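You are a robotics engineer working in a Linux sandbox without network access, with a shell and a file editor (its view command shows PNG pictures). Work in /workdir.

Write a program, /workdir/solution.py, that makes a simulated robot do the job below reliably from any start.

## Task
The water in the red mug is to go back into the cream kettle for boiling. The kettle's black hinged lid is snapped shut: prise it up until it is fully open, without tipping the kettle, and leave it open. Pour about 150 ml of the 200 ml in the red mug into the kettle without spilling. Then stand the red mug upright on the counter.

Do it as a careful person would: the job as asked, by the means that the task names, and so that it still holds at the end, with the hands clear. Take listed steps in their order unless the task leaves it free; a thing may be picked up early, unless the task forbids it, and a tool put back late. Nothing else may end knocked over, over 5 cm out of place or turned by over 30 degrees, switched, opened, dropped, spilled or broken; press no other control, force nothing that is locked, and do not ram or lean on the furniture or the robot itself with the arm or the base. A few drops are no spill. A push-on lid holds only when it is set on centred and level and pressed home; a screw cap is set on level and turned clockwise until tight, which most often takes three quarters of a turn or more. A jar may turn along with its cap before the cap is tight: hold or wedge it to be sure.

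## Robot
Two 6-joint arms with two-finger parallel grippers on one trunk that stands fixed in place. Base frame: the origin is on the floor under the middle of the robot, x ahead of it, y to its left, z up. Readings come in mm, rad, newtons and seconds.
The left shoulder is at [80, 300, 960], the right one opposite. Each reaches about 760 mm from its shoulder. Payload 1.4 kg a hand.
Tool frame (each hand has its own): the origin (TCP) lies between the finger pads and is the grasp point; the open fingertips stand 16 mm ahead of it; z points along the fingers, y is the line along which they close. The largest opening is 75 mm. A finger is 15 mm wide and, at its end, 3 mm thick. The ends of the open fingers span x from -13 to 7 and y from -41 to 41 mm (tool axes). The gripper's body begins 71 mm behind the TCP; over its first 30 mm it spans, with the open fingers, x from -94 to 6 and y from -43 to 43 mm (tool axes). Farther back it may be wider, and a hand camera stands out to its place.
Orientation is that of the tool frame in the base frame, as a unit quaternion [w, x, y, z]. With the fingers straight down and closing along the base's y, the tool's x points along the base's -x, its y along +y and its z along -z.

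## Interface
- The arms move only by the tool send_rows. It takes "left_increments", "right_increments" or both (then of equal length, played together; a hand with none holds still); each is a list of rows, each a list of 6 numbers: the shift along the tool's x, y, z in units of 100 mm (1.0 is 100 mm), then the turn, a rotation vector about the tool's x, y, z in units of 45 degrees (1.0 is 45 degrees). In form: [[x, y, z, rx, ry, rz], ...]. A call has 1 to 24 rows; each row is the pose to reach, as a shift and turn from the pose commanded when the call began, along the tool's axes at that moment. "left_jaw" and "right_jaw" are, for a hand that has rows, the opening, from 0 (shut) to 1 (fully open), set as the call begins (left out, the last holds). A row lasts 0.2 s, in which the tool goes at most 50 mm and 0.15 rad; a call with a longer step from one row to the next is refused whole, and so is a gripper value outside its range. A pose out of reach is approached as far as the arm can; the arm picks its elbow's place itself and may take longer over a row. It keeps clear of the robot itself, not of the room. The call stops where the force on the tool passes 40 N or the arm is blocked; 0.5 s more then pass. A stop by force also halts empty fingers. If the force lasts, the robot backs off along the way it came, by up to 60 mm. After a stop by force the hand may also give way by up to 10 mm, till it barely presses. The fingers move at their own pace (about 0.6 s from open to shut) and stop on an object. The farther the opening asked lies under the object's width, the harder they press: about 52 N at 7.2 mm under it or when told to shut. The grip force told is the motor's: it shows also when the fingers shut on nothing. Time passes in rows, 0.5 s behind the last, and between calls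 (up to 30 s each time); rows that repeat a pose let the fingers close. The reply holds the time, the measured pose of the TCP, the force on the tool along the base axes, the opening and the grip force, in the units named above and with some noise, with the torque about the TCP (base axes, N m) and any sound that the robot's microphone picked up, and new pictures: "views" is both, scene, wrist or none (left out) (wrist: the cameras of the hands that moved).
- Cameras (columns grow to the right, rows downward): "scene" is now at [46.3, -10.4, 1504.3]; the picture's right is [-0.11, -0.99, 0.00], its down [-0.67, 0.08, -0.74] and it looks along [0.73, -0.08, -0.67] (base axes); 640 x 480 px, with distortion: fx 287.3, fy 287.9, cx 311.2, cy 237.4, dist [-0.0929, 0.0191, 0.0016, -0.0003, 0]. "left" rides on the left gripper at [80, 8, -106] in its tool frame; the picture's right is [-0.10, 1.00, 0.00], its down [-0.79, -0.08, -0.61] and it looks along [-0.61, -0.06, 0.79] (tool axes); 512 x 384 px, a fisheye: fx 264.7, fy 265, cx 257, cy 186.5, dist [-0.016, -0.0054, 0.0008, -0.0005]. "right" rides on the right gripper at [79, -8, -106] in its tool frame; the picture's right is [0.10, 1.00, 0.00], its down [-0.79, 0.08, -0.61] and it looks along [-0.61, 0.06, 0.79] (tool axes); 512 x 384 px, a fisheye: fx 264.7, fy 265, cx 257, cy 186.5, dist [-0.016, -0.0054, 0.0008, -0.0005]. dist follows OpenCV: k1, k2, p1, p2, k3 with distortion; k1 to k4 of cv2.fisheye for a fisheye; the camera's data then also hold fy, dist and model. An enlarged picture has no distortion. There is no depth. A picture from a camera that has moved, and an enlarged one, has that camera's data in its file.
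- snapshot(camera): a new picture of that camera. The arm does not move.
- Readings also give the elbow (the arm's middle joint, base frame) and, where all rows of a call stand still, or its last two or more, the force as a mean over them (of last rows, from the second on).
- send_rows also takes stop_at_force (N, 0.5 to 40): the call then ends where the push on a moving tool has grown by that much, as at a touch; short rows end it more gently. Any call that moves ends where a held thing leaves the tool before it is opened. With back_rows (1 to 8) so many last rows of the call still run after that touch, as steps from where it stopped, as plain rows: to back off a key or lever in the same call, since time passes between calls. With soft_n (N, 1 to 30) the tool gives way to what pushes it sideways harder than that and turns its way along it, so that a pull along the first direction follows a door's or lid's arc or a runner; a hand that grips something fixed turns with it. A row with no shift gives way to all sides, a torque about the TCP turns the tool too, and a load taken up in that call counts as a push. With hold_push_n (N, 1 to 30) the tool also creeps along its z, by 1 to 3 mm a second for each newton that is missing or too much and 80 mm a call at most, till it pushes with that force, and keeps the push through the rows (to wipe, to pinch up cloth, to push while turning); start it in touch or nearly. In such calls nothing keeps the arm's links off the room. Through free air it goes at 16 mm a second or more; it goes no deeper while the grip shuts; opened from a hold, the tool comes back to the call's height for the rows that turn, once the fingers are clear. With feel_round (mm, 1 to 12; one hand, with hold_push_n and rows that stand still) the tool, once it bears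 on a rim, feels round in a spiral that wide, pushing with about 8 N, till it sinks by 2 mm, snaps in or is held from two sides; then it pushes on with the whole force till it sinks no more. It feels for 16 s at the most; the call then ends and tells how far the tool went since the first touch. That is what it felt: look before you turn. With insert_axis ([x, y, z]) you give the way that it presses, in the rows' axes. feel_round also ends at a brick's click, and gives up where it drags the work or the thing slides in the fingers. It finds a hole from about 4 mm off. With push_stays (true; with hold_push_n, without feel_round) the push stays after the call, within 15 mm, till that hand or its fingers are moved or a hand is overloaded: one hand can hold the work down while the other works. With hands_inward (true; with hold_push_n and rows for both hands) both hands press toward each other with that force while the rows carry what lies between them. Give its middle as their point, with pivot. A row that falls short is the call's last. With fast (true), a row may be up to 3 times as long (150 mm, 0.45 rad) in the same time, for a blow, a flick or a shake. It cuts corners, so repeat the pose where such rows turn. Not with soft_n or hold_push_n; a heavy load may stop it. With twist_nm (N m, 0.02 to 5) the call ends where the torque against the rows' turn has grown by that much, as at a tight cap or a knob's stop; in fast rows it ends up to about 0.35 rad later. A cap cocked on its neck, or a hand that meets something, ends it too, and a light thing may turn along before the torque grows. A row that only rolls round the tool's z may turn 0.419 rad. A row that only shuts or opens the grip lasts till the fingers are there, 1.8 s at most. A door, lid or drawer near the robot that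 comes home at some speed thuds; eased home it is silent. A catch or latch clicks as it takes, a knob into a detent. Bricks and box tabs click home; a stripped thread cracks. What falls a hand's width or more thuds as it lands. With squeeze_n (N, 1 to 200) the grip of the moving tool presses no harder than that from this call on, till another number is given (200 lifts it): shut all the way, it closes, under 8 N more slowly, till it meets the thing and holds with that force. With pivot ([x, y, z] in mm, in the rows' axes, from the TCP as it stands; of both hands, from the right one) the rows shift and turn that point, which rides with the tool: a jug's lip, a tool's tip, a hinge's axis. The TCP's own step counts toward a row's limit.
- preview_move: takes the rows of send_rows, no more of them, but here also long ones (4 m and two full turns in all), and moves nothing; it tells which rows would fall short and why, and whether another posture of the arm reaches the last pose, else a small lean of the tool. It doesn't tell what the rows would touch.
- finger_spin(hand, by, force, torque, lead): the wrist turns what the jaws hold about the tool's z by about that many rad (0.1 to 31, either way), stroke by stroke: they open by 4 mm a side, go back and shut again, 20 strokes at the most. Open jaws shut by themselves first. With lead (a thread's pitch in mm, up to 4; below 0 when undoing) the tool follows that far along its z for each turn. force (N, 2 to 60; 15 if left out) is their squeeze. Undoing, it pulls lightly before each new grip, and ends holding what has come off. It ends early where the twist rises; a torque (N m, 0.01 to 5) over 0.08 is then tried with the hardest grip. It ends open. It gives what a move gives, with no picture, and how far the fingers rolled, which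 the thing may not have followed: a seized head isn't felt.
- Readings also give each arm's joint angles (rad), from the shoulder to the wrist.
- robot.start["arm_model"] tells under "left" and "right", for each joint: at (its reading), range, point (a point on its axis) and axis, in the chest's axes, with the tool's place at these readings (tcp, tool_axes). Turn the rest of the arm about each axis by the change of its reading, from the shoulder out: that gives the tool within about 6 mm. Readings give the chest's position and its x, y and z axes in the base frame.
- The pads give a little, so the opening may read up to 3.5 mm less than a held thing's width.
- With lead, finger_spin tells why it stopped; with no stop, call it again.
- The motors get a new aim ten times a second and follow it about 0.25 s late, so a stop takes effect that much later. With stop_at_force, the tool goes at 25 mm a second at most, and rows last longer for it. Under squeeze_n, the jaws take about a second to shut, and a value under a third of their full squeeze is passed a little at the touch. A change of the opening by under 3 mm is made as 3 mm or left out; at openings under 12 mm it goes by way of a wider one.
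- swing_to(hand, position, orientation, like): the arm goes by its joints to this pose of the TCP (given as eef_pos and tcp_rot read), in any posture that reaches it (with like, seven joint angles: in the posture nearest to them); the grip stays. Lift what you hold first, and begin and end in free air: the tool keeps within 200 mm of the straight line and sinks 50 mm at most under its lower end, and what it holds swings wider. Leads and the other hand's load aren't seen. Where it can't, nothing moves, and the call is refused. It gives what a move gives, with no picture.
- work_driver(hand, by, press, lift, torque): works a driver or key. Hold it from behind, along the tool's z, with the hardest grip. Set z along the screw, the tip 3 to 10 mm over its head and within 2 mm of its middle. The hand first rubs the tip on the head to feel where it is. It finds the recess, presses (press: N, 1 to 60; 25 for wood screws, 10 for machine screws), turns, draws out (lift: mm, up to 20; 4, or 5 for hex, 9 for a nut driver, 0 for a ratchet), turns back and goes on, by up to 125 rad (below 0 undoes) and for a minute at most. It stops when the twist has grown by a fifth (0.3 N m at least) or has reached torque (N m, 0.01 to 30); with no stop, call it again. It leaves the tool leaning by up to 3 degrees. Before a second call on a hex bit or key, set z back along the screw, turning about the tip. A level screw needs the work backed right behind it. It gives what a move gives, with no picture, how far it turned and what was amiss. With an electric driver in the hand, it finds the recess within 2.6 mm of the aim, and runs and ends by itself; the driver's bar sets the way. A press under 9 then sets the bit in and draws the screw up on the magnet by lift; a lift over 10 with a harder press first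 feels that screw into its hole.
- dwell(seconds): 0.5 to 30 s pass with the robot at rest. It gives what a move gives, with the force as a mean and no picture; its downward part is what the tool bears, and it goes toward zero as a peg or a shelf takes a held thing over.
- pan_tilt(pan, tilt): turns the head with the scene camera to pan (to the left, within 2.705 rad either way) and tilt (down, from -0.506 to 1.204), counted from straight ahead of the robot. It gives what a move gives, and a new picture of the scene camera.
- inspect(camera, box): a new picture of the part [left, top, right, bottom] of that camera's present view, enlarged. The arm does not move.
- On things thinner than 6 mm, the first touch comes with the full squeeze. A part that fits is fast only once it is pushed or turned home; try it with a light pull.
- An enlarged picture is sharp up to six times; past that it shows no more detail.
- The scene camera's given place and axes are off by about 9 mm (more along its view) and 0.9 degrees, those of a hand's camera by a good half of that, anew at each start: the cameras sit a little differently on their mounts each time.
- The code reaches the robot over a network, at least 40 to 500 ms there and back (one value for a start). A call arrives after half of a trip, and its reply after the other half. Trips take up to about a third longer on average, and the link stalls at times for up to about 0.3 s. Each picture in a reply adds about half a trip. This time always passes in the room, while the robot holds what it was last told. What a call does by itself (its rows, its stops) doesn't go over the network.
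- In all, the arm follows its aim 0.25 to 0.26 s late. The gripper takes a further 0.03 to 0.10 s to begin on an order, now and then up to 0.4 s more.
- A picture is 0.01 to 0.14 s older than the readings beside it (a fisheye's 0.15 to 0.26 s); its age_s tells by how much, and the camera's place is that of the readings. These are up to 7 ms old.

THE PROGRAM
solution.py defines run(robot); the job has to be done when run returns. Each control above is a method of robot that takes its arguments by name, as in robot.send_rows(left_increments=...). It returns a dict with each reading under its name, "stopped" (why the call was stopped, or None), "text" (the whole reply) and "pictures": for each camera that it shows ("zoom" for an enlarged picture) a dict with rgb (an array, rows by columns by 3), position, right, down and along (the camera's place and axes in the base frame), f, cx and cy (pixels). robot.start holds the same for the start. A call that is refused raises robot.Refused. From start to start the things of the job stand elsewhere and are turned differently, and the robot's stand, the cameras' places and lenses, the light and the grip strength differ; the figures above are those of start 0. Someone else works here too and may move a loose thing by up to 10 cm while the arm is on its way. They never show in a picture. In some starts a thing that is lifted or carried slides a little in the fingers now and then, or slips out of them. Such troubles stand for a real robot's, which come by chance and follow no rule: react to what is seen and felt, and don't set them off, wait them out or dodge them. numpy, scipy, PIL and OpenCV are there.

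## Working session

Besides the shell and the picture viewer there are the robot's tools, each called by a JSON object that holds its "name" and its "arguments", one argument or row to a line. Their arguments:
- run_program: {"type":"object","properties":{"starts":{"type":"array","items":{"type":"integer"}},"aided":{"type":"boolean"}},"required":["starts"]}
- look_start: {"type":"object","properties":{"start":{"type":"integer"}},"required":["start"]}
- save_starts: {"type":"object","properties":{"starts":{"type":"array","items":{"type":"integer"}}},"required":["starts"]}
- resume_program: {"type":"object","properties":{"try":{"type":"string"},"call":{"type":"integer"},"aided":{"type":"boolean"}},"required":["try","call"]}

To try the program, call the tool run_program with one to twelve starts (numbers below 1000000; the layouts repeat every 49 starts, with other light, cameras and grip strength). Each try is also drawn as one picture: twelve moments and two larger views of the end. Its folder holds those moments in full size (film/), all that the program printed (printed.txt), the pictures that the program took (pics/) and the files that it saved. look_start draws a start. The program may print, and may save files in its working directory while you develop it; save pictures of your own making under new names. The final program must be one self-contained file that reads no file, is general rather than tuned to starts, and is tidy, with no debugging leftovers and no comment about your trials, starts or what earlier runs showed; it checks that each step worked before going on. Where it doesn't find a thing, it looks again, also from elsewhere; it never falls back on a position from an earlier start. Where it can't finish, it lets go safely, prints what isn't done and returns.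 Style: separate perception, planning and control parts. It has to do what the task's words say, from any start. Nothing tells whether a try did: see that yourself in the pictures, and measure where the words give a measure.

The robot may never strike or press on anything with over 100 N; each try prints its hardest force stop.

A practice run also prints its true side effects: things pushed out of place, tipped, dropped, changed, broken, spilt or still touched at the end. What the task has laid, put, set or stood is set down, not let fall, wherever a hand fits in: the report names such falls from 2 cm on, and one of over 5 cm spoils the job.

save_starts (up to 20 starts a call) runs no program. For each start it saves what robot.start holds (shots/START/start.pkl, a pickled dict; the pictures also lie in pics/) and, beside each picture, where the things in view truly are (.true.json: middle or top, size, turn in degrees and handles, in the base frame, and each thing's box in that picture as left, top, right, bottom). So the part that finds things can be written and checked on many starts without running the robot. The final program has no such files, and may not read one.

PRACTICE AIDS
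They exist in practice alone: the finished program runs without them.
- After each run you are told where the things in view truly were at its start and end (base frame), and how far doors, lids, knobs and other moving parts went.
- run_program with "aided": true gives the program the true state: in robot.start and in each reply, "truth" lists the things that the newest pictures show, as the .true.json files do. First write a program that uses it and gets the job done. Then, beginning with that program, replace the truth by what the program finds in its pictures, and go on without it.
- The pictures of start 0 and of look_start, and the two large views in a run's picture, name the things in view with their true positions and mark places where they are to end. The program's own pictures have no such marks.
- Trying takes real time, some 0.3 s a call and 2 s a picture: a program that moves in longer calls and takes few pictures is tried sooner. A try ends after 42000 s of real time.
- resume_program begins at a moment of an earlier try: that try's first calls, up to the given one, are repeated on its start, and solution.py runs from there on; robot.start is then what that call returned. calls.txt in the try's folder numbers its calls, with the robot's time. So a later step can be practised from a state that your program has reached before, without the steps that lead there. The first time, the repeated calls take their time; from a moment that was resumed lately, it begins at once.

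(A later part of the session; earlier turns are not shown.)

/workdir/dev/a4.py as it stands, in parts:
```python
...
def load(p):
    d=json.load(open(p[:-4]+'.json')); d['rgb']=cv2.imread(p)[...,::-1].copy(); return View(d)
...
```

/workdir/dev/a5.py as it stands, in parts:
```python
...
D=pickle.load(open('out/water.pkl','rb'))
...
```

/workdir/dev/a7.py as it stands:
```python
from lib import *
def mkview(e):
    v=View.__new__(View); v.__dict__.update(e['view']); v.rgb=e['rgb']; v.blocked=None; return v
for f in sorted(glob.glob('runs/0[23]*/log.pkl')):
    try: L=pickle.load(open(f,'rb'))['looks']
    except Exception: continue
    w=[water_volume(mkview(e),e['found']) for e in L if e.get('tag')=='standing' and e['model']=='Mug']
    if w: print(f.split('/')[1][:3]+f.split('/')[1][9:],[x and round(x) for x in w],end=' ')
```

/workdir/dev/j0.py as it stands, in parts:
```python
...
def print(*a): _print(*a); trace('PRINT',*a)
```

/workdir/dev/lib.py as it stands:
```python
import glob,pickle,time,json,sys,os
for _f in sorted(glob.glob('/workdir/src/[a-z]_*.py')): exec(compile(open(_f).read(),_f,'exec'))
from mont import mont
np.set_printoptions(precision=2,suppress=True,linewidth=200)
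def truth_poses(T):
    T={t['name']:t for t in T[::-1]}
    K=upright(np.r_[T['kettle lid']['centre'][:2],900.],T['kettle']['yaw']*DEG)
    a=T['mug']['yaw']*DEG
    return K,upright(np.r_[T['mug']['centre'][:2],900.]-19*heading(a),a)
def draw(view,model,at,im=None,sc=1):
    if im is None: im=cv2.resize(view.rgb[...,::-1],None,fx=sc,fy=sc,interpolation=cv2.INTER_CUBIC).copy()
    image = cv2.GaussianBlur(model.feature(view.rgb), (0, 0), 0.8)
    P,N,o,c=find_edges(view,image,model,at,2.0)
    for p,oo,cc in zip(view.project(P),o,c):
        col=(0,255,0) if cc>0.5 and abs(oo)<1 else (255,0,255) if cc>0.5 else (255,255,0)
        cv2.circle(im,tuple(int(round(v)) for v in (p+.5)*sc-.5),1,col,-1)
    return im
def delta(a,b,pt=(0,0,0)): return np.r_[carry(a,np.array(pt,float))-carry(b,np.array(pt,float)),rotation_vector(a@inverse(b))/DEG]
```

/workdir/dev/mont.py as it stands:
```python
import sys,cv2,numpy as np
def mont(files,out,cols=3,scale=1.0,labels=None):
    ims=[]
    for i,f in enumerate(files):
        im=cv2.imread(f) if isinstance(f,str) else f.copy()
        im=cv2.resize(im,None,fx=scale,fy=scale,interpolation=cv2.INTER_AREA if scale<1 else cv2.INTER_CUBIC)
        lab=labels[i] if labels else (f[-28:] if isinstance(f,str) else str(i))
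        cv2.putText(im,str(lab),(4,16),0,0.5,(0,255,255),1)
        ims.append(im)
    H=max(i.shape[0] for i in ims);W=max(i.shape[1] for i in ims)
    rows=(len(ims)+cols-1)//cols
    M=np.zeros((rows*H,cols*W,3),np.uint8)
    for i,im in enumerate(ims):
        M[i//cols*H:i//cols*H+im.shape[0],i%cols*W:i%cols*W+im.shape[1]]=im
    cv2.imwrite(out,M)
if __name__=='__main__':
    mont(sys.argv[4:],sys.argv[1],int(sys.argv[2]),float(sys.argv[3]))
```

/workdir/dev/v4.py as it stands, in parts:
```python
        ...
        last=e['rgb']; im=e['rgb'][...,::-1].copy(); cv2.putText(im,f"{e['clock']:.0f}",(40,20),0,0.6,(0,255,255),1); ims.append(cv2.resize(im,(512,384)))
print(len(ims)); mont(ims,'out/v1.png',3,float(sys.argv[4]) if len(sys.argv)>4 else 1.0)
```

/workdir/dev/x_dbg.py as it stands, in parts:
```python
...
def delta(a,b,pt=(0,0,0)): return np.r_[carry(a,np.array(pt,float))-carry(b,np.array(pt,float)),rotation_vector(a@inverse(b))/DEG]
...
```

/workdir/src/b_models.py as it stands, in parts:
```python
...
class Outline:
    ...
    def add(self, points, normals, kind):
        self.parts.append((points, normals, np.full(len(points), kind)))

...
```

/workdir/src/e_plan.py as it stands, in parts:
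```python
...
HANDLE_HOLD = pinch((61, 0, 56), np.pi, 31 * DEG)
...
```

{"name": "run_program", "arguments": {
  "starts": [123,99,100,101,103,106,107,108,109,111,112,113],
  "aided": true
}}

```text
start 123: the program ran to its end; ended at 302 s after 153 calls; force stops 0; side effects: none; picture: runs/036_start123/film.png
truly, at the start (base frame, mm): kettle lid middle [609.0, 172.0, 1099.0], turned to -0.0 degrees (shut 0.0, open 82.0); mug middle [528.0, -149.0, 947.0], turned 82.0 degrees; kettle middle [603.0, 144.0, 998.0], turned -101.0 degrees; tea counter top [660.0, -50.0, 900.0], turned -90.0 degrees; kettle switch middle [504.0, 139.0, 922.0], turned to -0.0 degrees (shut 0.0, open 14.0); sponge middle [600.0, 480.0, 916.0]; left tea cupboard door middle [495.0, 345.0, 477.0], turned to 0.0 degrees (shut 0.0, open 100.0)
truly, at the end (base frame, mm): kettle lid middle [594.0, 119.0, 1156.0], turned to 81.8 degrees (shut 0.0, open 82.0); mug middle [542.0, -154.0, 947.0], turned 127.0 degrees; kettle middle [596.0, 141.0, 998.0], turned -99.0 degrees; tea counter top [660.0, -50.0, 900.0], turned -90.0 degrees; sponge middle [600.0, 480.0, 916.0]
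truly, parts that move: kettle lid turns from 0 (shut) to 82 (open) degrees: -0 at the start, -0 to 82 on the way, 81.8 at the end; kettle switch turns from 0 (shut) to 14 (open) degrees: -0 at the start, -0 to -0 on the way, 0 at the end; left tea cupboard door turns from 0 (shut) to 100 (open) degrees: 0 at the start, 0 to 0 on the way, 0 at the end
Done: the lid is open, the mug stands, and 151 ml were poured, going by the level in the mug.

start 99: the program ran to its end; ended at 182 s after 86 calls; force stops 0; side effects: none; picture: runs/036_start99/film.png
truly, at the start (base frame, mm): kettle lid middle [446.0, 49.0, 1099.0], turned to -0.0 degrees (shut 0.0, open 82.0); mug middle [415.0, -198.0, 947.0], turned -146.0 degrees; kettle middle [435.0, 74.0, 998.0], turned 115.0 degrees; tea counter top [510.0, 0.0, 900.0], turned -90.0 degrees; kettle switch middle [511.0, 138.0, 922.0], turned to -0.0 degrees (shut 0.0, open 14.0); sponge middle [450.0, 530.0, 916.0]; mug middle [649.0, 50.0, 947.0], turned 136.0 degrees; mug middle [649.0, -270.0, 947.0], turned 38.0 degrees
truly, at the end (base frame, mm): kettle lid middle [424.0, 95.0, 1156.0], turned to 82.0 degrees (shut 0.0, open 82.0); mug middle [425.0, -191.0, 947.0], turned -146.0 degrees; kettle middle [434.0, 76.0, 998.0], turned 116.0 degrees; sponge middle [450.0, 530.0, 916.0]
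truly, parts that move: kettle lid turns from 0 (shut) to 82 (open) degrees: -0 at the start, -0 to 82 on the way, 82 at the end; kettle switch turns from 0 (shut) to 14 (open) degrees: -0 at the start, -0 to -0 on the way, 0 at the end
Done: the lid is open, the mug stands, and 153 ml were poured, going by the level in the mug.

start 100: the program ran to its end; ended at 376 s after 189 calls; force stops 0; side effects: none; picture: runs/036_start100/film.png
truly, at the start (base frame, mm): kettle lid middle [541.0, 171.0, 1099.0], turned to -0.0 degrees (shut 0.0, open 82.0); mug middle [618.0, -118.0, 947.0], turned 11.0 degrees; kettle middle [527.0, 195.0, 998.0], turned 120.0 degrees; tea counter top [560.0, 50.0, 900.0], turned -90.0 degrees; kettle switch middle [599.0, 264.0, 922.0], turned to -0.0 degrees (shut 0.0, open 14.0); sponge middle [500.0, 580.0, 916.0]; parts carton middle [548.0, -294.0, 533.0], turned -93.0 degrees; left tea cupboard door middle [395.0, 445.0, 477.0], turned to 0.0 degrees (shut 0.0, open 100.0)
truly, at the end (base frame, mm): kettle lid middle [509.0, 218.0, 1156.0], turned to 81.8 degrees (shut 0.0, open 82.0); mug middle [488.0, -126.0, 947.0], turned 114.0 degrees; kettle middle [519.0, 199.0, 998.0], turned 118.0 degrees; tea counter top [560.0, 50.0, 900.0], turned -90.0 degrees; sponge middle [500.0, 580.0, 916.0]
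truly, parts that move: kettle lid turns from 0 (shut) to 82 (open) degrees: -0 at the start, -0 to 82 on the way, 81.8 at the end; kettle switch turns from 0 (shut) to 14 (open) degrees: -0 at the start, -0 to -0 on the way, 0 at the end; left tea cupboard door turns from 0 (shut) to 100 (open) degrees: 0 at the start, 0 to 0 on the way, 0 at the end
Done: the lid is open, the mug stands, and 142 ml were poured, going by the level in the mug.

start 101: the program ran to its end; ended at 226 s after 106 calls; force stops 0; side effects: none; picture: runs/036_start101/film.png
truly, at the start (base frame, mm): kettle lid middle [464.0, 148.0, 1099.0], turned to -0.0 degrees (shut 0.0, open 82.0); mug middle [426.0, -161.0, 947.0], turned 92.0 degrees; kettle middle [465.0, 176.0, 998.0], turned 88.0 degrees; tea counter top [510.0, 50.0, 900.0], turned -90.0 degrees; kettle switch middle [562.0, 197.0, 922.0], turned to -0.0 degrees (shut 0.0, open 14.0); sponge middle [450.0, 580.0, 916.0]; mug middle [630.0, 100.0, 947.0], turned 136.0 degrees
truly, at the end (base frame, mm): kettle lid middle [466.0, 200.0, 1156.0], turned to 81.9 degrees (shut 0.0, open 82.0); mug middle [419.0, -179.0, 947.0], turned 120.0 degrees; kettle middle [466.0, 179.0, 998.0], turned 89.0 degrees; tea counter top [510.0, 50.0, 900.0], turned -90.0 degrees; sponge middle [450.0, 580.0, 916.0]
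truly, parts that move: kettle lid turns from 0 (shut) to 82 (open) degrees: -0 at the start, -0 to 81.9 on the way, 81.9 at the end; kettle switch turns from 0 (shut) to 14 (open) degrees: -0 at the start, -0 to -0 on the way, 0 at the end
Done: the lid is open, the mug stands, and 149 ml were poured, going by the level in the mug.

start 103: the program ran to its end; ended at 255 s after 109 calls; force stops 0; side effects: none; picture: runs/036_start103/film.png
truly, at the start (base frame, mm): kettle lid middle [401.0, 175.0, 1099.0], turned to -0.0 degrees (shut 0.0, open 82.0); mug middle [433.0, -167.0, 947.0], turned -172.0 degrees; kettle middle [400.0, 147.0, 998.0], turned -89.0 degrees; tea counter top [510.0, 50.0, 900.0], turned -90.0 degrees; sponge middle [450.0, 580.0, 916.0]; kettle switch middle [304.0, 121.0, 922.0], turned to -0.0 degrees (shut 0.0, open 14.0)
truly, at the end (base frame, mm): kettle lid middle [402.0, 122.0, 1156.0], turned to 82.0 degrees (shut 0.0, open 82.0); mug middle [441.0, -170.0, 947.0], turned 161.0 degrees; kettle middle [401.0, 144.0, 998.0], turned -89.0 degrees; tea counter top [510.0, 50.0, 900.0], turned -90.0 degrees; sponge middle [450.0, 580.0, 916.0]; kettle switch middle [305.0, 118.0, 922.0], turned to 0.0 degrees (shut 0.0, open 14.0)
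truly, parts that move: kettle lid turns from 0 (shut) to 82 (open) degrees: -0 at the start, -0 to 82 on the way, 82 at the end; kettle switch turns from 0 (shut) to 14 (open) degrees: -0 at the start, -0 to -0 on the way, 0 at the end
Done: the lid is open, the mug stands, and 150 ml were poured, going by the level in the mug.

start 106: the program ran to its end; ended at 418 s after 212 calls; force stops 0; side effects: spilled 16 ml or g; something was spilt; picture: runs/036_start106/film.png
truly, at the start (base frame, mm): kettle lid middle [544.0, 208.0, 1099.0], turned to -0.0 degrees (shut 0.0, open 82.0); mug middle [478.0, -73.0, 947.0], turned 82.0 degrees; kettle middle [530.0, 232.0, 998.0], turned 121.0 degrees; tea counter top [560.0, 100.0, 900.0], turned -90.0 degrees; sponge middle [500.0, 630.0, 916.0]; parts carton middle [558.0, 246.0, 533.0], turned -90.0 degrees; right tea cupboard door middle [395.0, -455.0, 477.0], turned to 0.0 degrees (shut 0.0, open 100.0)
truly, at the end (base frame, mm): kettle lid middle [527.0, 248.0, 1156.0], turned to 81.9 degrees (shut 0.0, open 82.0); mug middle [489.0, -65.0, 947.0], turned 130.0 degrees; kettle middle [538.0, 229.0, 998.0], turned 117.0 degrees; tea counter top [560.0, 100.0, 900.0], turned -90.0 degrees; sponge middle [500.0, 630.0, 916.0]
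truly, parts that move: kettle lid turns from 0 (shut) to 82 (open) degrees: -0 at the start, -0 to 82 on the way, 81.9 at the end; right tea cupboard door turns from 0 (shut) to 100 (open) degrees: 0 at the start, 0 to 0 on the way, 0 at the end; kettle switch turns from 0 (shut) to 14 (open) degrees: -0 at the start, -0 to -0 on the way, 0 at the end
Trouble: the left arm was stopped: stopped in row 10 (left hand): the held thing left the tool; the commanded pose is now the measured one.
Done: the lid is open, the mug stands, and 153 ml were poured, going by the level in the mug.

start 107: the program ran to its end; ended at 219 s after 110 calls; force stops 0; side effects: none; picture: runs/036_start107/film.png
truly, at the start (base frame, mm): kettle lid middle [545.0, -31.0, 1099.0], turned to -0.0 degrees (shut 0.0, open 82.0); mug middle [578.0, -229.0, 947.0], turned 115.0 degrees; kettle middle [552.0, -3.0, 998.0], turned 77.0 degrees; tea counter top [610.0, 0.0, 900.0], turned -90.0 degrees; sponge middle [550.0, 530.0, 916.0]; left tea cupboard door middle [445.0, 395.0, 477.0], turned to 0.0 degrees (shut 0.0, open 100.0); mug middle [739.0, -270.0, 947.0], turned 38.0 degrees; mug middle [739.0, 50.0, 947.0], turned 136.0 degrees
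truly, at the end (base frame, mm): kettle lid middle [558.0, 20.0, 1156.0], turned to 82.0 degrees (shut 0.0, open 82.0); mug middle [573.0, -249.0, 947.0], turned 163.0 degrees; kettle middle [554.0, -1.0, 998.0], turned 78.0 degrees; tea counter top [610.0, 0.0, 900.0], turned -90.0 degrees; sponge middle [550.0, 530.0, 916.0]
truly, parts that move: kettle lid turns from 0 (shut) to 82 (open) degrees: -0 at the start, -0 to 82 on the way, 82 at the end; left tea cupboard door turns from 0 (shut) to 100 (open) degrees: 0 at the start, 0 to 0 on the way, 0 at the end
Done: the lid is open, the mug stands, and 151 ml were poured, going by the level in the mug.

start 108: the program ran to its end; ended at 215 s after 105 calls; force stops 0; side effects: none; picture: runs/036_start108/film.png
truly, at the start (base frame, mm): kettle lid middle [516.0, 146.0, 1099.0], turned to -0.0 degrees (shut 0.0, open 82.0); mug middle [479.0, -130.0, 947.0], turned 65.0 degrees; kettle middle [532.0, 123.0, 998.0], turned -56.0 degrees; tea counter top [560.0, -50.0, 900.0], turned -90.0 degrees; sponge middle [500.0, 480.0, 916.0]; kettle switch middle [465.0, 49.0, 922.0], turned to -0.0 degrees (shut 0.0, open 14.0); left tea cupboard door middle [395.0, 345.0, 477.0], turned to 0.0 degrees (shut 0.0, open 100.0); mug middle [750.0, -263.0, 947.0], turned 38.0 degrees
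truly, at the end (base frame, mm): kettle lid middle [551.0, 100.0, 1156.0], turned to 81.9 degrees (shut 0.0, open 82.0); mug middle [468.0, -143.0, 947.0], turned 124.0 degrees; kettle middle [538.0, 118.0, 998.0], turned -57.0 degrees; tea counter top [560.0, -50.0, 900.0], turned -90.0 degrees; sponge middle [500.0, 480.0, 916.0]
truly, parts that move: kettle lid turns from 0 (shut) to 82 (open) degrees: -0 at the start, -0 to 81.9 on the way, 81.9 at the end; kettle switch turns from 0 (shut) to 14 (open) degrees: -0 at the start, -0 to -0 on the way, 0 at the end; left tea cupboard door turns from 0 (shut) to 100 (open) degrees: 0 at the start, 0 to 0 on the way, 0 at the end
Done: the lid is open, the mug stands, and 149 ml were poured, going by the level in the mug.

start 109: the program ran to its end; ended at 309 s after 151 calls; force stops 0; side effects: none; picture: runs/036_start109/film.png
truly, at the start (base frame, mm): kettle lid middle [542.0, 172.0, 1099.0], turned to -0.0 degrees (shut 0.0, open 82.0); mug middle [557.0, -120.0, 947.0], turned 23.0 degrees; kettle middle [537.0, 200.0, 998.0], turned 100.0 degrees; tea counter top [560.0, 50.0, 900.0], turned -90.0 degrees; sponge middle [500.0, 580.0, 916.0]; parts carton middle [548.0, -294.0, 533.0], turned -93.0 degrees; left tea cupboard door middle [395.0, 445.0, 477.0], turned to 0.0 degrees (shut 0.0, open 100.0)
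truly, at the end (base frame, mm): kettle lid middle [537.0, 219.0, 1156.0], turned to 81.9 degrees (shut 0.0, open 82.0); mug middle [518.0, -130.0, 947.0], turned 129.0 degrees; kettle middle [540.0, 198.0, 998.0], turned 98.0 degrees; tea counter top [560.0, 50.0, 900.0], turned -90.0 degrees; sponge middle [500.0, 580.0, 916.0]
truly, parts that move: kettle lid turns from 0 (shut) to 82 (open) degrees: -0 at the start, -0 to 82 on the way, 81.9 at the end; left tea cupboard door turns from 0 (shut) to 100 (open) degrees: 0 at the start, 0 to 0 on the way, 0 at the end; kettle switch turns from 0 (shut) to 14 (open) degrees: -0 at the start, -0 to -0 on the way, 0 at the end
Done: the lid is open, the mug stands, and 152 ml were poured, going by the level in the mug.

start 111: the program ran to its end; ended at 366 s after 156 calls; force stops 0; side effects: none; picture: runs/036_start111/film.png
truly, at the start (base frame, mm): kettle lid middle [565.0, 78.0, 1099.0], turned to -0.0 degrees (shut 0.0, open 82.0); mug middle [547.0, -282.0, 947.0], turned 111.0 degrees; kettle middle [559.0, 106.0, 998.0], turned 103.0 degrees; tea counter top [660.0, -150.0, 900.0], turned -90.0 degrees; sponge middle [600.0, 380.0, 916.0]; kettle switch middle [648.0, 151.0, 922.0], turned to -0.0 degrees (shut 0.0, open 14.0); left tea cupboard door middle [495.0, 245.0, 477.0], turned to 0.0 degrees (shut 0.0, open 100.0); middle tea cupboard door middle [495.0, -230.0, 477.0], turned to 0.0 degrees (shut 0.0, open 100.0); mug middle [850.0, -346.0, 947.0], turned 38.0 degrees
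truly, at the end (base frame, mm): kettle lid middle [560.0, 132.0, 1156.0], turned to 81.9 degrees (shut 0.0, open 82.0); mug middle [557.0, -292.0, 947.0], turned 136.0 degrees; kettle middle [565.0, 110.0, 998.0], turned 102.0 degrees; tea counter top [660.0, -150.0, 900.0], turned -90.0 degrees; sponge middle [600.0, 380.0, 916.0]
truly, parts that move: kettle lid turns from 0 (shut) to 82 (open) degrees: -0 at the start, -0 to 81.9 on the way, 81.9 at the end; kettle switch turns from 0 (shut) to 14 (open) degrees: -0 at the start, -0 to -0 on the way, 0 at the end; left tea cupboard door turns from 0 (shut) to 100 (open) degrees: 0 at the start, 0 to 0 on the way, 0 at the end; middle tea cupboard door turns from 0 (shut) to 100 (open) degrees: 0 at the start, 0 to 0 on the way, 0 at the end
Done: the lid is open, the mug stands, and 148 ml were poured, going by the level in the mug.

start 112: the program ran to its end; ended at 561 s after 240 calls; force stops 0; side effects: none; picture: runs/036_start112/film.png
truly, at the start (base frame, mm): kettle lid middle [576.0, 90.0, 1099.0], turned to -0.0 degrees (shut 0.0, open 82.0); mug middle [628.0, -237.0, 947.0], turned 109.0 degrees; kettle middle [593.0, 112.0, 998.0], turned 54.0 degrees; tea counter top [660.0, -50.0, 900.0], turned -90.0 degrees; sponge middle [600.0, 480.0, 916.0]; kettle switch middle [685.0, 75.0, 922.0], turned to -0.0 degrees (shut 0.0, open 14.0); left tea cupboard door middle [495.0, 345.0, 477.0], turned to 0.0 degrees (shut 0.0, open 100.0)
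truly, at the end (base frame, mm): kettle lid middle [606.0, 131.0, 1156.0], turned to 82.0 degrees (shut 0.0, open 82.0); mug middle [661.0, -239.0, 947.0], turned 166.0 degrees; kettle middle [594.0, 113.0, 998.0], turned 54.0 degrees; tea counter top [660.0, -50.0, 900.0], turned -90.0 degrees; sponge middle [600.0, 480.0, 916.0]
truly, parts that move: kettle lid turns from 0 (shut) to 82 (open) degrees: -0 at the start, -0 to 82 on the way, 82 at the end; kettle switch turns from 0 (shut) to 14 (open) degrees: -0 at the start, -0 to -0 on the way, 0 at the end; left tea cupboard door turns from 0 (shut) to 100 (open) degrees: 0 at the start, 0 to 0 on the way, 0 at the end
Trouble: the kettle is not where it was.
Done: the lid is open, the mug stands, and 149 ml were poured, going by the level in the mug.

start 113: the program ran to its end; ended at 492 s after 225 calls; force stops 0; side effects: spilled 7 ml or g; something was spilt; picture: runs/036_start113/film.png
truly, at the start (base frame, mm): kettle lid middle [535.0, 145.0, 1099.0], turned to -0.0 degrees (shut 0.0, open 82.0); mug middle [572.0, -157.0, 947.0], turned -66.0 degrees; kettle middle [563.0, 148.0, 998.0], turned 7.0 degrees; tea counter top [660.0, 50.0, 900.0], turned -90.0 degrees; kettle switch middle [599.0, 55.0, 922.0], turned to -0.0 degrees (shut 0.0, open 14.0); sponge middle [600.0, 580.0, 916.0]; mug middle [780.0, -220.0, 947.0], turned 38.0 degrees; parts carton middle [648.0, -294.0, 533.0], turned -93.0 degrees; left tea cupboard door middle [495.0, 445.0, 477.0], turned to 0.0 degrees (shut 0.0, open 100.0); mug middle [780.0, 100.0, 947.0], turned 136.0 degrees
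truly, at the end (base frame, mm): kettle lid middle [590.0, 151.0, 1156.0], turned to 82.0 degrees (shut 0.0, open 82.0); mug middle [590.0, -172.0, 947.0], turned -122.0 degrees; kettle middle [568.0, 147.0, 998.0], turned 8.0 degrees; tea counter top [660.0, 50.0, 900.0], turned -90.0 degrees; sponge middle [600.0, 580.0, 916.0]
truly, parts that move: kettle lid turns from 0 (shut) to 82 (open) degrees: -0 at the start, -0 to 82 on the way, 82 at the end; kettle switch turns from 0 (shut) to 14 (open) degrees: -0 at the start, -0 to -0 on the way, 0 at the end; left tea cupboard door turns from 0 (shut) to 100 (open) degrees: 0 at the start, 0 to 0 on the way, 0 at the end
Trouble: the kettle is not where it was.
Trouble: the mug has slid in the fingers.
Done: the lid is open, the mug stands, and 152 ml were poured, going by the level in the mug.
```

```bash
cd /workdir; f(){ grep -v "standing\|   held\|> \|sees_moved False\|lid_angle" runs/$1/trace.txt | sed 's/\.0,/,/g; s/\.0\]/]/g; s/  */ /g' | cut -c1-200; }; f 036_start106 | awk '/< open_lid/{f=1} f' | head -75
```

```text
98s #47 < open_lid left askew -25 face 1 steep 66 K[556. 220.] y62.0 t0 lid 82.0 M[478, -73, 947] y82.0 t0
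108s #53 < survey K[565. 220.] 62 lid 82 M[489. -88.] 82 water 199 K[556. 220.] y62.0 t0 lid 82.0 M[478, -73, 947] y82.0 t0
 look Mug 0.79 span 60 off [-8.1 7.9 7.1 2.3 -2.6 3. ]
 look Mug 0.81 span 16 off [-1.3 -1. 2.5 0. 0.5 -0.4]
136s #65 < take right width 6.6 K[556. 220.] y62.0 t0 lid 82.0 M[483, -69, 948] y86.0 t1
140s #67 < slide right goal [489. -88.] 112 open 26 pitch 45 left [-1.2 -1.1 1.6 -0.3 0.4 -0.4] K[556. 220.] y62.0 t0 lid 82.0 M[473, -73, 949] y116.0 t1
151s #74 < survey K[565. 220.] 62 lid 82 M[495. -86.] 115 water 199 K[556. 220.] y62.0 t0 lid 82.0 M[472, -72, 947] y116.0 t0
 look Mug 0.95 span 52 off [ 3.9 -21.1 -2.8 4.3 1.2 0.8]
 look Mug 0.83 span 16 off [-2.1 7.3 -2.8 -0.3 -0.2 -0.5]
 look Mug 0.82 span 12 off [ 1.8 2.3 1.6 -0.7 0.1 0.3]
 look Mug 0.85 span 12 off [-3.6 2.8 -1.1 -0.3 -0.8 -0.3]
188s #95 < take left width 12.6 K[556. 220.] y62.0 t0 lid 82.0 M[472, -75, 948] y117.0 t1
 look Mug 0.81 span 12 off [ 0.9 -4.3 0.2 -0.5 -0.1 1.7]
 TEXT 193.5 ['stopped in row 10 (left hand): the held thing left the tool; the commanded pose is now the measured one']
194s #99 ! pour_mug Trouble('the left arm was stopped: stopped in row 10 (left hand): the held thing left the tool; the commanded pose is now the measured one') K[556. 220.] y62.0 t0 lid 82.0 M[478, -
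PRINT Trouble: the left arm was stopped: stopped in row 10 (left hand): the held thing left the tool; the commanded pose is now the measured one.
195s #101 < stand_mug K[556. 220.] y62.0 t0 lid 82.0 M[478, -46, 947] y84.0 t0
214s #108 < survey K[565. 220.] 62 lid 82 M[490. -61.] 84 water 199 K[556. 220.] y62.0 t0 lid 82.0 M[478, -46, 947] y84.0 t0
 look Mug 0.8 span 47 off [ 1.4 2.2 -1.2 0.1 -0.5 1.1]
 look Mug 0.78 span 16 off [-1.2 -1.6 1.1 -0.1 0.5 -0.3]
241s #120 < take right width 6.4 K[556. 220.] y62.0 t0 lid 82.0 M[483, -43, 948] y90.0 t1
248s #123 < slide right goal [490. -61.] 124 open 26 pitch 45 left [ 2. -2.1 1. -0.5 -0.4 -0.3] K[556. 220.] y62.0 t0 lid 82.0 M[476, -52, 948] y130.0 t1
259s #130 < survey K[566. 220.] 62 lid 82 M[502. -63.] 130 water 199 K[556. 220.] y62.0 t0 lid 82.0 M[476, -52, 947] y130.0 t0
 look Mug 0.93 span 48 off [ 4.7 -7. -2.3 4. 2.9 -0.3]
 look Mug 0.8 span 16 off [-5.2 8.5 -2.8 -0.7 -0.6 -1.5]
 look Mug 0.88 span 12 off [ 0.1 2.8 2. -0.6 -0.6 0.6]
 look Mug 0.8 span 12 off [-3.6 2.2 -0.7 -0.5 -0.6 0.2]
292s #149 < take left width 12.6 K[556. 220.] y62.0 t0 lid 82.0 M[478, -57, 949] y130.0 t1
 look Mug 0.83 span 12 off [ 2.1 -4.9 0.3 -0.6 -0.4 1.1]
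 hold [ 2.7 -1.9 0.4 -0.6 5.5 -0.5] w 12.8 tilt 5.5 lag [ 2.2 -0.8 1.4 -0.4 -0.5 -0.2] true 10
 hold [ 0. -1.7 0. -0.5 10.5 -0.4] w 12.6 tilt 4.5 lag [ 0.5 -0.3 0.6 -0.3 -0.4 0.2] true 10
 look Kettle 0.74 span 48 off [ 0.1 9.2 -5.9 -2.9 -5. 3.7]
 hold [ 0.7 -1.3 -0.9 0.1 11.8 -0.5] w 12.6 tilt 24.2 lag [ 0.6 -1.6 1.8 0. -0.4 -0.2] true 24
 look Kettle 0.73 span 21 off [-4.5 3.8 1.6 -0.9 0.3 -2.3]
 hold [ 1. -1.2 -0.8 0.4 12. -0.5] w 12.6 tilt 37.3 lag [ 0.5 -0.8 -0. 0.1 -0.6 -0.3] true 39
 look Kettle 0.65 span 15 off [-1.5 1.7 -0.8 0.2 -0.3 -3.1]
 flow est tilt 74.7 lag [ 1.7 0.1 -4.1 0.1 0.8 0.2] K[556. 220.] y62.0 t0 lid 82.0 M[504, 179, 1163] y150.0 t76
328s #168 < tip left [ 0. 90. 10. 12.] 38.0->74.4 K[556. 220.] y62.0 t0 lid 82.0 M[498, 168, 1177] y152.0 t44
 hold [ 2.3 -1.9 0.4 -0.3 11. -1.2] w 12.4 tilt 2.7 lag [-2.5 -0.6 -2.9 -0.1 1.8 0.1] true 2
 look Mug 0.95 span 50 off [ 2.8 18.8 -18.4 0.3 0. 0.7]
339s #173 < read_water 45.75 K[556. 220.] y62.0 t0 lid 82.0 M[308, 146, 1019] y100.0 t2
339s #173 < gauge_water 45.8 True K[556. 220.] y62.0 t0 lid 82.0 M[308, 146, 1019] y100.0 t2
339s #173 < pour_mug K[556. 220.] y62.0 t0 lid 82.0 M[308, 146, 1019] y100.0 t2
 hold [ 2.1 -1.9 0.1 -0.6 11.1 -0.8] w 12.4 tilt 7.4 lag [-1.9 0.5 -3. 0.1 0.5 0.3] true 13
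354s #181 < set_down -1.3 [ 8.1 -6.8 -1.3 -2.8 -3.2 0.2] K[556. 220.] y62.0 t0 lid 82.0 M[487, -66, 950] y130.0 t3
354s #181 < stand_mug K[556. 220.] y62.0 t0 lid 82.0 M[487, -66, 950] y130.0 t3
365s #188 < survey K[565. 220.] 62 lid 82 M[514. -75.] 130 water 46 K[556. 220.] y62.0 t0 lid 82.0 M[489, -65, 947] y130.0 t0
 look Kettle 0.71 span 57 off [-4.9 7.7 6.1 -4.2 -1.7 -1.1]
 look Kettle 0.72 span 16 off [ 0.3 1.3 0.7 -0.4 -0. 0.1]
395s #202 < take left width 22.0 K[559. 221.] y62.0 t0 lid 81.8 M[489, -65, 947] y130.0 t0
403s #205 < slide left goal [561. 208.] 121 open 50 pitch 15 left [ 1. 1. -0.9 1. 0.5 -0.1] K[551. 204.] y117.0 t0 lid 81.9 M[489, -65, 947] y130.0 t0
412s #212 < survey K[568. 206.] 115 lid 82 M[514. -75.] 130 water 46 K[551. 204.] y117.0 t0 lid 81.9 M[489, -65, 947] y130.0 t0
PRINT Done: the lid is open, the mug stands, and 153 ml were poured, going by the level in the mug.
real 3217 calls 212 in calls 3122
```

```bash
cd /workdir; sed -i "s#glob.glob('runs/0\[23\]\*/log.pkl')#glob.glob('runs/'+sys.argv[1]+'*/log.pkl')#" dev/a7.py; dev/r a7 036; echo; f(){ grep -v "standing\|   held\|> \|sees_moved False\|lid_angle" runs/$1/trace.txt | sed 's/\.0,/,/g; s/\.0\]/]/g; s/  */ /g; s/K\[[0-9. ]*\] y[-0-9.]* t0 lid 82.0//' | cut -c1-150; }; f 036_start113 | awk '/< open_lid/{f=1} f' | grep -v "look Mug" | head -70
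```

```text
036100 [200, 200, 200, 200, 199, 62, 62] 036101 [201, 201, 200, 54] 036103 [198, 198, 198, 49] 036106 [199, 199, 199, 199, 184, 183, 48, 48] 036107 [201, 201, 202, None] 036108 [201, 201, 200, 55] 036109 [200, 200, 200, 199, None, None] 036111 [200, 200, 200, 200, None, None] 036112 [199, 199, 199, 199, 199, 199, None] 036113 [201, 201, 201, 201, 196, None] 036123 [199, 200, 200, 199, None, None] 03699 [199, 199, 47] 
80s #36 < open_lid left askew -10 face 1 steep 60  M[572, -157, 947] y-66.0 t0
89s #41 < survey K[531. 150.] 7 lid 82 M[ 567. -134.] -66 water 201  M[572, -157, 947] y-66.0 t0
122s #54 < take right width 6.7  M[577, -154, 948] y-61.0 t1
132s #58 < slide right goal [ 567. -174.] -126 open 26 pitch 45 left [-2.1 2. -1.5 0.7 0.5 0.2]  M[561, -185, 948] y-120.0 t1
144s #65 < survey K[531. 151.] 6 lid 82 M[ 574. -162.] -116 water 201  M[563, -185, 947] y-117.0 t0
184s #83 < take right width 12.9  M[564, -183, 949] y-117.0 t1
 hold [-4.6 0.5 0.3 -0.1 5.2 0.7] w 12.9 tilt 5.1 lag [-0.4 1.8 1.8 0.7 -0.8 0.5] true 7
 hold [-2.9 0.7 1.3 -0.2 4.8 0.5] w 12.9 tilt 1.3 lag [ 0.1 1.3 3.2 0.8 -0.3 -0.1] true 2
 look Kettle 0.0 span 52 off [0. 0. 0. 0. 0. 0.]
204s #93 ! pour_mug Trouble('the kettle is not where it was')  M[357, 191, 1104] y-85.0 t2
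PRINT Trouble: the kettle is not where it was.
 hold [-4.7 0.2 0.5 -0.2 8.8 0.8] w 12.9 tilt 3.6 lag [ 1. 2. 4.1 0.1 -0.9 0. ] true 6
240s #105 < set_down -2.8 [ 1.9 -0.8 -2.8 0.3 -1.1 -0.1]  M[569, -180, 948] y-117.0 t0
240s #105 < stand_mug  M[569, -180, 948] y-117.0 t0
253s #112 < survey K[531. 151.] 6 lid 82 M[ 581. -157.] -117 water 201  M[569, -181, 947] y-117.0 t0
297s #133 < take right width 12.9  M[571, -177, 949] y-118.0 t2
 hold [ 5.9 0. 31.3 6.6 27.7 1.5] w 14.1 tilt 27.8 lag [ 0.9 4.5 5.4 1.4 -0.8 0.7] true 34
305s #137 ! pour_mug Trouble('the mug has slid in the fingers')  M[555, -188, 975] y-116.0 t34
PRINT Trouble: the mug has slid in the fingers.
 hold [ 6.4 -0.8 30.4 3.7 34.2 0.7] w 14.1 tilt 17.4 lag [ 0.2 0.7 2.5 0.3 -0.1 0.2] true 25
338s #152 < set_down 0.0 [ 6.1 -0.5 0. 1.4 -4.5 1.1]  M[582, -176, 951] y-118.0 t6
338s #152 < stand_mug  M[582, -176, 951] y-118.0 t6
351s #159 < survey K[532. 151.] 5 lid 82 M[ 597. -156.] -123 water 201  M[584, -178, 947] y-123.0 t0
395s #181 < take right width 12.9  M[586, -179, 948] y-123.0 t1
 hold [ 0.8 0.6 2.2 0.4 7.3 -0.1] w 12.9 tilt 7.8 lag [ 0.5 1.7 1.7 0.5 -0.2 0.4] true 10
 hold [-1.6 0.9 2. -0.3 7.2 -0.2] w 12.9 tilt 1.5 lag [ 2.1 2.1 2. 0.6 -0.7 0. ] true 2
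 look Kettle 0.75 span 50 off [10. 8. 13.4 1. 0.3 0.6]
 hold [-1.1 0.5 1.7 0.1 7.2 -1.1] w 12.9 tilt 25.7 lag [ 4.5 2.2 -10. -1. 0.8 -0.4] true 26
 look Kettle 0.82 span 32 off [ 0.4 -2.8 -5.7 3.1 -0.1 1.6]
 hold [-0.6 0.6 1.9 -0.1 7. -1.1] w 12.9 tilt 38.2 lag [-0. 1.1 -3.8 -0.2 0.4 -0.5] true 41
 look Kettle 0.81 span 24 off [ 2.5 0.1 -6.2 0.7 -0.4 1.2]
 flow est tilt 72.8 lag [-1.9 -0.5 -1.8 -0.9 -0.6 0.6]  M[476, 139, 1141] y-104.0 t75
446s #205 < tip right [330. -60. 10. 0.] 38.0->73.7  M[475, 144, 1154] y-90.0 t45
 hold [-0.3 1. 2.4 -0.2 7.1 -0.1] w 12.9 tilt 0.4 lag [-0.3 1.3 0. -0.1 0.3 0.4] true 2
455s #210 < read_water 49.410000000000004  M[329, 88, 1029] y-94.0 t2
455s #210 < gauge_water 49.4 True  M[329, 88, 1029] y-94.0 t2
455s #210 < pour_mug  M[329, 88, 1029] y-94.0 t2
 hold [ 0.3 0.7 2. -0.1 10.7 0.4] w 12.9 tilt 5.4 lag [ 0.4 1.5 1.5 0.2 -0. 0. ] true 8
473s #218 < set_down -1.9 [ 2.8 2. -1.9 1. -2.1 0.9]  M[590, -172, 948] y-122.0 t1
473s #218 < stand_mug  M[590, -172, 948] y-122.0 t1
486s #225 < survey K[532. 151.] 5 lid 82 M[ 602. -150.] -121 water 49  M[590, -172, 947] y-122.0 t0
PRINT Done: the lid is open, the mug stands, and 152 ml were poured, going by the level in the mug.
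real 3696 calls 225 in calls 3594
```

```bash
cd /workdir; grep -n "SENT.append" dev/x_dbg.py | cut -c200-400; cat > dev/a8.py <<'E'
from lib import *
for f in sorted(glob.glob('runs/'+sys.argv[1]+'*/log.pkl')):
    try: D=pickle.load(open(f,'rb'))
    except Exception: continue
    S=D['snaps']; sent={e['call']:e for e in D['sent']}; ks=sorted(S); prev=None
    for i,k in enumerate(ks):
        j=S[k]['job']
        if j['hold'] is not None and prev is None:
            h0=j['hold']; nxt=[S[m]['job']['hold'] for m in ks[i+1:i+6] if S[m]['job']['hold'] is not None and not np.allclose(S[m]['job']['hold'],h0)]
            e=sent[k]
            print(f.split('/')[1][:3],f.split('/')[1][9:],k,e['side'][0],'pre',delta(h0,HANDLE_HOLD).round(1),'post',delta(nxt[0],HANDLE_HOLD).round(1) if nxt else None,{a:e[a] for a in e if a in('width','grasp')})
        prev=j['hold']
E
dev/r a8 03[46] | sed 's/  */ /g'
```

```text
ll(),clock=r['clock'],width=s.width)); return r
034 47 78 l pre [ 0.8 -1.2 -0.6 0.5 -0.2 -1.7] post [-0.4 -1.1 -1.4 0.9 3. -1.3] {'width': 12.7}
034 49 101 l pre [ 4.3 -1.7 0.7 0.2 -0.5 -0.4] post [ 6.7 -0.2 25.7 -3.8 21.5 0.5] {'width': 12.9}
034 49 145 l pre [ 6.6 -1.7 0.2 0.1 -1. 0.2] post [ 3.2 -1.5 1.3 -0.7 5.2 0.7] {'width': 12.9}
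034 56 70 r pre [ 2.3 0.7 -0.8 -0.6 -0.9 0.9] post [-1.1 0.3 -0.6 -0.6 4.4 0.1] {'width': 12.7}
034 56 142 l pre [ 4.4 -1.1 -1.3 -0.1 -1. 0.1] post [ 1.7 -1.1 -1.3 -0.1 4.2 0.2] {'width': 12.7}
034 68 155 l pre [ 1.6 -0.9 -1.5 -0.2 -0.9 0.7] post [-0.9 -0.7 -1.2 -0.7 2.5 1. ] {'width': 12.9}
036 100 130 l pre [ 4.1 -2.3 2.4 -0.6 -0.1 -0.1] post [ 1.5 -1.8 2.3 -1. 7.2 0.4] {'width': 12.9}
036 101 69 l pre [ 5.5 -2.3 2.3 -0.1 -0.5 -0.2] post [ 2.1 -1.9 2.1 -0.4 8.4 0.5] {'width': 13.0}
036 103 70 l pre [ 3. -1.5 -0.1 -0.1 -0.6 -0.2] post [-1. -1.1 0.5 -0. 5.3 0.1] {'width': 12.8}
036 106 97 l pre [ 5.1 -2.2 -1.9 0.2 -0.9 -1.4] post None {'width': 12.6}
036 106 151 l pre [ 6.3 -2.5 -0.1 0.2 -1.2 -1.1] post [ 2.7 -1.9 0.4 -0.6 5.5 -0.5] {'width': 12.6}
036 107 72 r pre [ 1.2 -0.1 1.9 0.5 -0.2 0.2] post [-2.2 -0.1 1.3 0.2 5.9 0.7] {'width': 13.0}
036 108 67 l pre [ 5.9 -1.4 1. 0.4 -0.5 0.1] post [ 4.2 -1.4 1.5 -0.4 5.4 0.6] {'width': 12.9}
036 109 92 l pre [ 4.6 -2.1 1. -0.4 -0.3 0.3] post [ 2.4 -2. 0.9 -1.5 4.8 0.5] {'width': 13.0}
036 111 93 r pre [ 3.3 0.5 -0.2 -0. -0.7 1.3] post [ 0.2 0.7 0. -0.6 3.9 1.9] {'width': 12.7}
036 112 86 r pre [ 4.6 1.2 0.5 0.3 -0.9 1.5] post [0.6 0.2 4.1 1.2 0.5 1.9] {'width': 12.8}
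036 112 199 r pre [ 2.5 0.3 1.1 0.2 -1.2 0.6] post [-2.1 -0.1 0.9 -0.2 10.9 0.6] {'width': 13.0}
036 113 85 r pre [-1.5 0.1 0.6 0.2 -0.5 1. ] post [-4.6 0.5 0.3 -0.1 5.2 0.7] {'width': 12.9}
036 113 135 r pre [ 0.5 0.6 -0.5 -0.5 -1.2 1. ] post [ 5.9 0. 31.3 6.6 27.7 1.5] {'width': 12.9}
036 113 183 r pre [ 3.4 0.4 2.1 0.2 -0.8 -0.3] post [ 0.8 0.6 2.2 0.4 7.3 -0.1] {'width': 12.9}
036 123 95 l pre [ 4.7 -1.6 -0.7 0. -1.1 0.5] post [ 1.9 -1.6 -0.8 -0.4 4.8 0.7] {'width': 12.8}
036 99 51 r pre [ 3.3 1. 0.3 -0. -1.2 1.2] post [-1.4 1. 0.7 -0.3 6.2 0.8] {'width': 12.8}
```

```bash
cd /workdir; cat dev/v4.py | cut -c1-200; ls runs/036_start113/film runs/036_start106/film | tr '\n' ' '; sed -n 133,140p runs/036_start113/calls.txt | tr '\n' ';'; echo; sed -n 95,102p runs/036_start106/calls.txt | tr '\n' ';'; cat > dev/a9.py <<'E'
from lib import *
ims=[]
for run,t0,t1 in (('036_start113',296,341),('036_start106',187,216)):
    L=pickle.load(open(f'runs/{run}/log.pkl','rb'))['looks']; seen=set()
    for e in L:
        if t0<=e['clock']<=t1 and e['rgb'].tobytes()[:3000] not in seen and (e['model']=='Mug' or e['view']['size'][0]==640):
            seen.add(e['rgb'].tobytes()[:3000]); im=cv2.resize(e['rgb'][...,::-1],(440,330)); cv2.putText(im,f"{run[9:]} {e['clock']:.0f}",(4,16),0,.6,(0,255,255),2); ims.append(im)
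print(len(ims)); o=np.zeros((990,1320,3),np.uint8)
for i,m in enumerate(ims[:9]): o[i//3*330:i//3*330+330,i%3*440:i%3*440+440]=m
cv2.imwrite('out/v1.png',o)
E
sed -i 's/tobytes()\[:3000\]/tobytes()/g' dev/a9.py; dev/r a9
```

```text
from lib import *
L=pickle.load(open(sys.argv[1]+'/log.pkl','rb'))['looks']
lo,hi=float(sys.argv[2]),float(sys.argv[3]); ims=[]; last=None
for e in L:
    if lo<=e['clock']<=hi and (last is None or not np.array_equal(last,e['rgb'])):
        last=e['rgb']; im=e['rgb'][...,::-1].copy(); cv2.putText(im,f"{e['clock']:.0f}",(40,20),0,0.6,(0,255,255),1); ims.append(cv2.resize(im,(512,384)))
print(len(ims)); mont(ims,'out/v1.png',3,float(sys.argv[4]) if len(sys.argv)>4 else 1.0)
runs/036_start106/film: 00_0s.png 01_19s.png 02_42s.png 03_78s.png 04_104s.png 05_129s.png 06_163s.png 07_195s.png 08_239s.png 09_304s.png 10_365s.png 11_418s.png  runs/036_start113/film: 00_0s.png 01_23s.png 02_54s.png 03_88s.png 04_110s.png 05_143s.png 06_187s.png 07_228s.png 08_282s.png 09_342s.png 10_436s.png 11_492s.png 133 296.8 s send_rows;134 298.0 s send_rows;135 300.4 s send_rows;136 303.4 s send_rows;137 304.6 s send_rows;138 306.7 s pan_tilt;139 307.3 s inspect;140 317.4 s send_rows;
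95 187.6 s send_rows;96 188.5 s send_rows;97 190.5 s send_rows;98 193.5 s send_rows;99 194.3 s swing_to;100 195.4 s pan_tilt;101 195.6 s inspect;102 203.0 s send_rows;8
```

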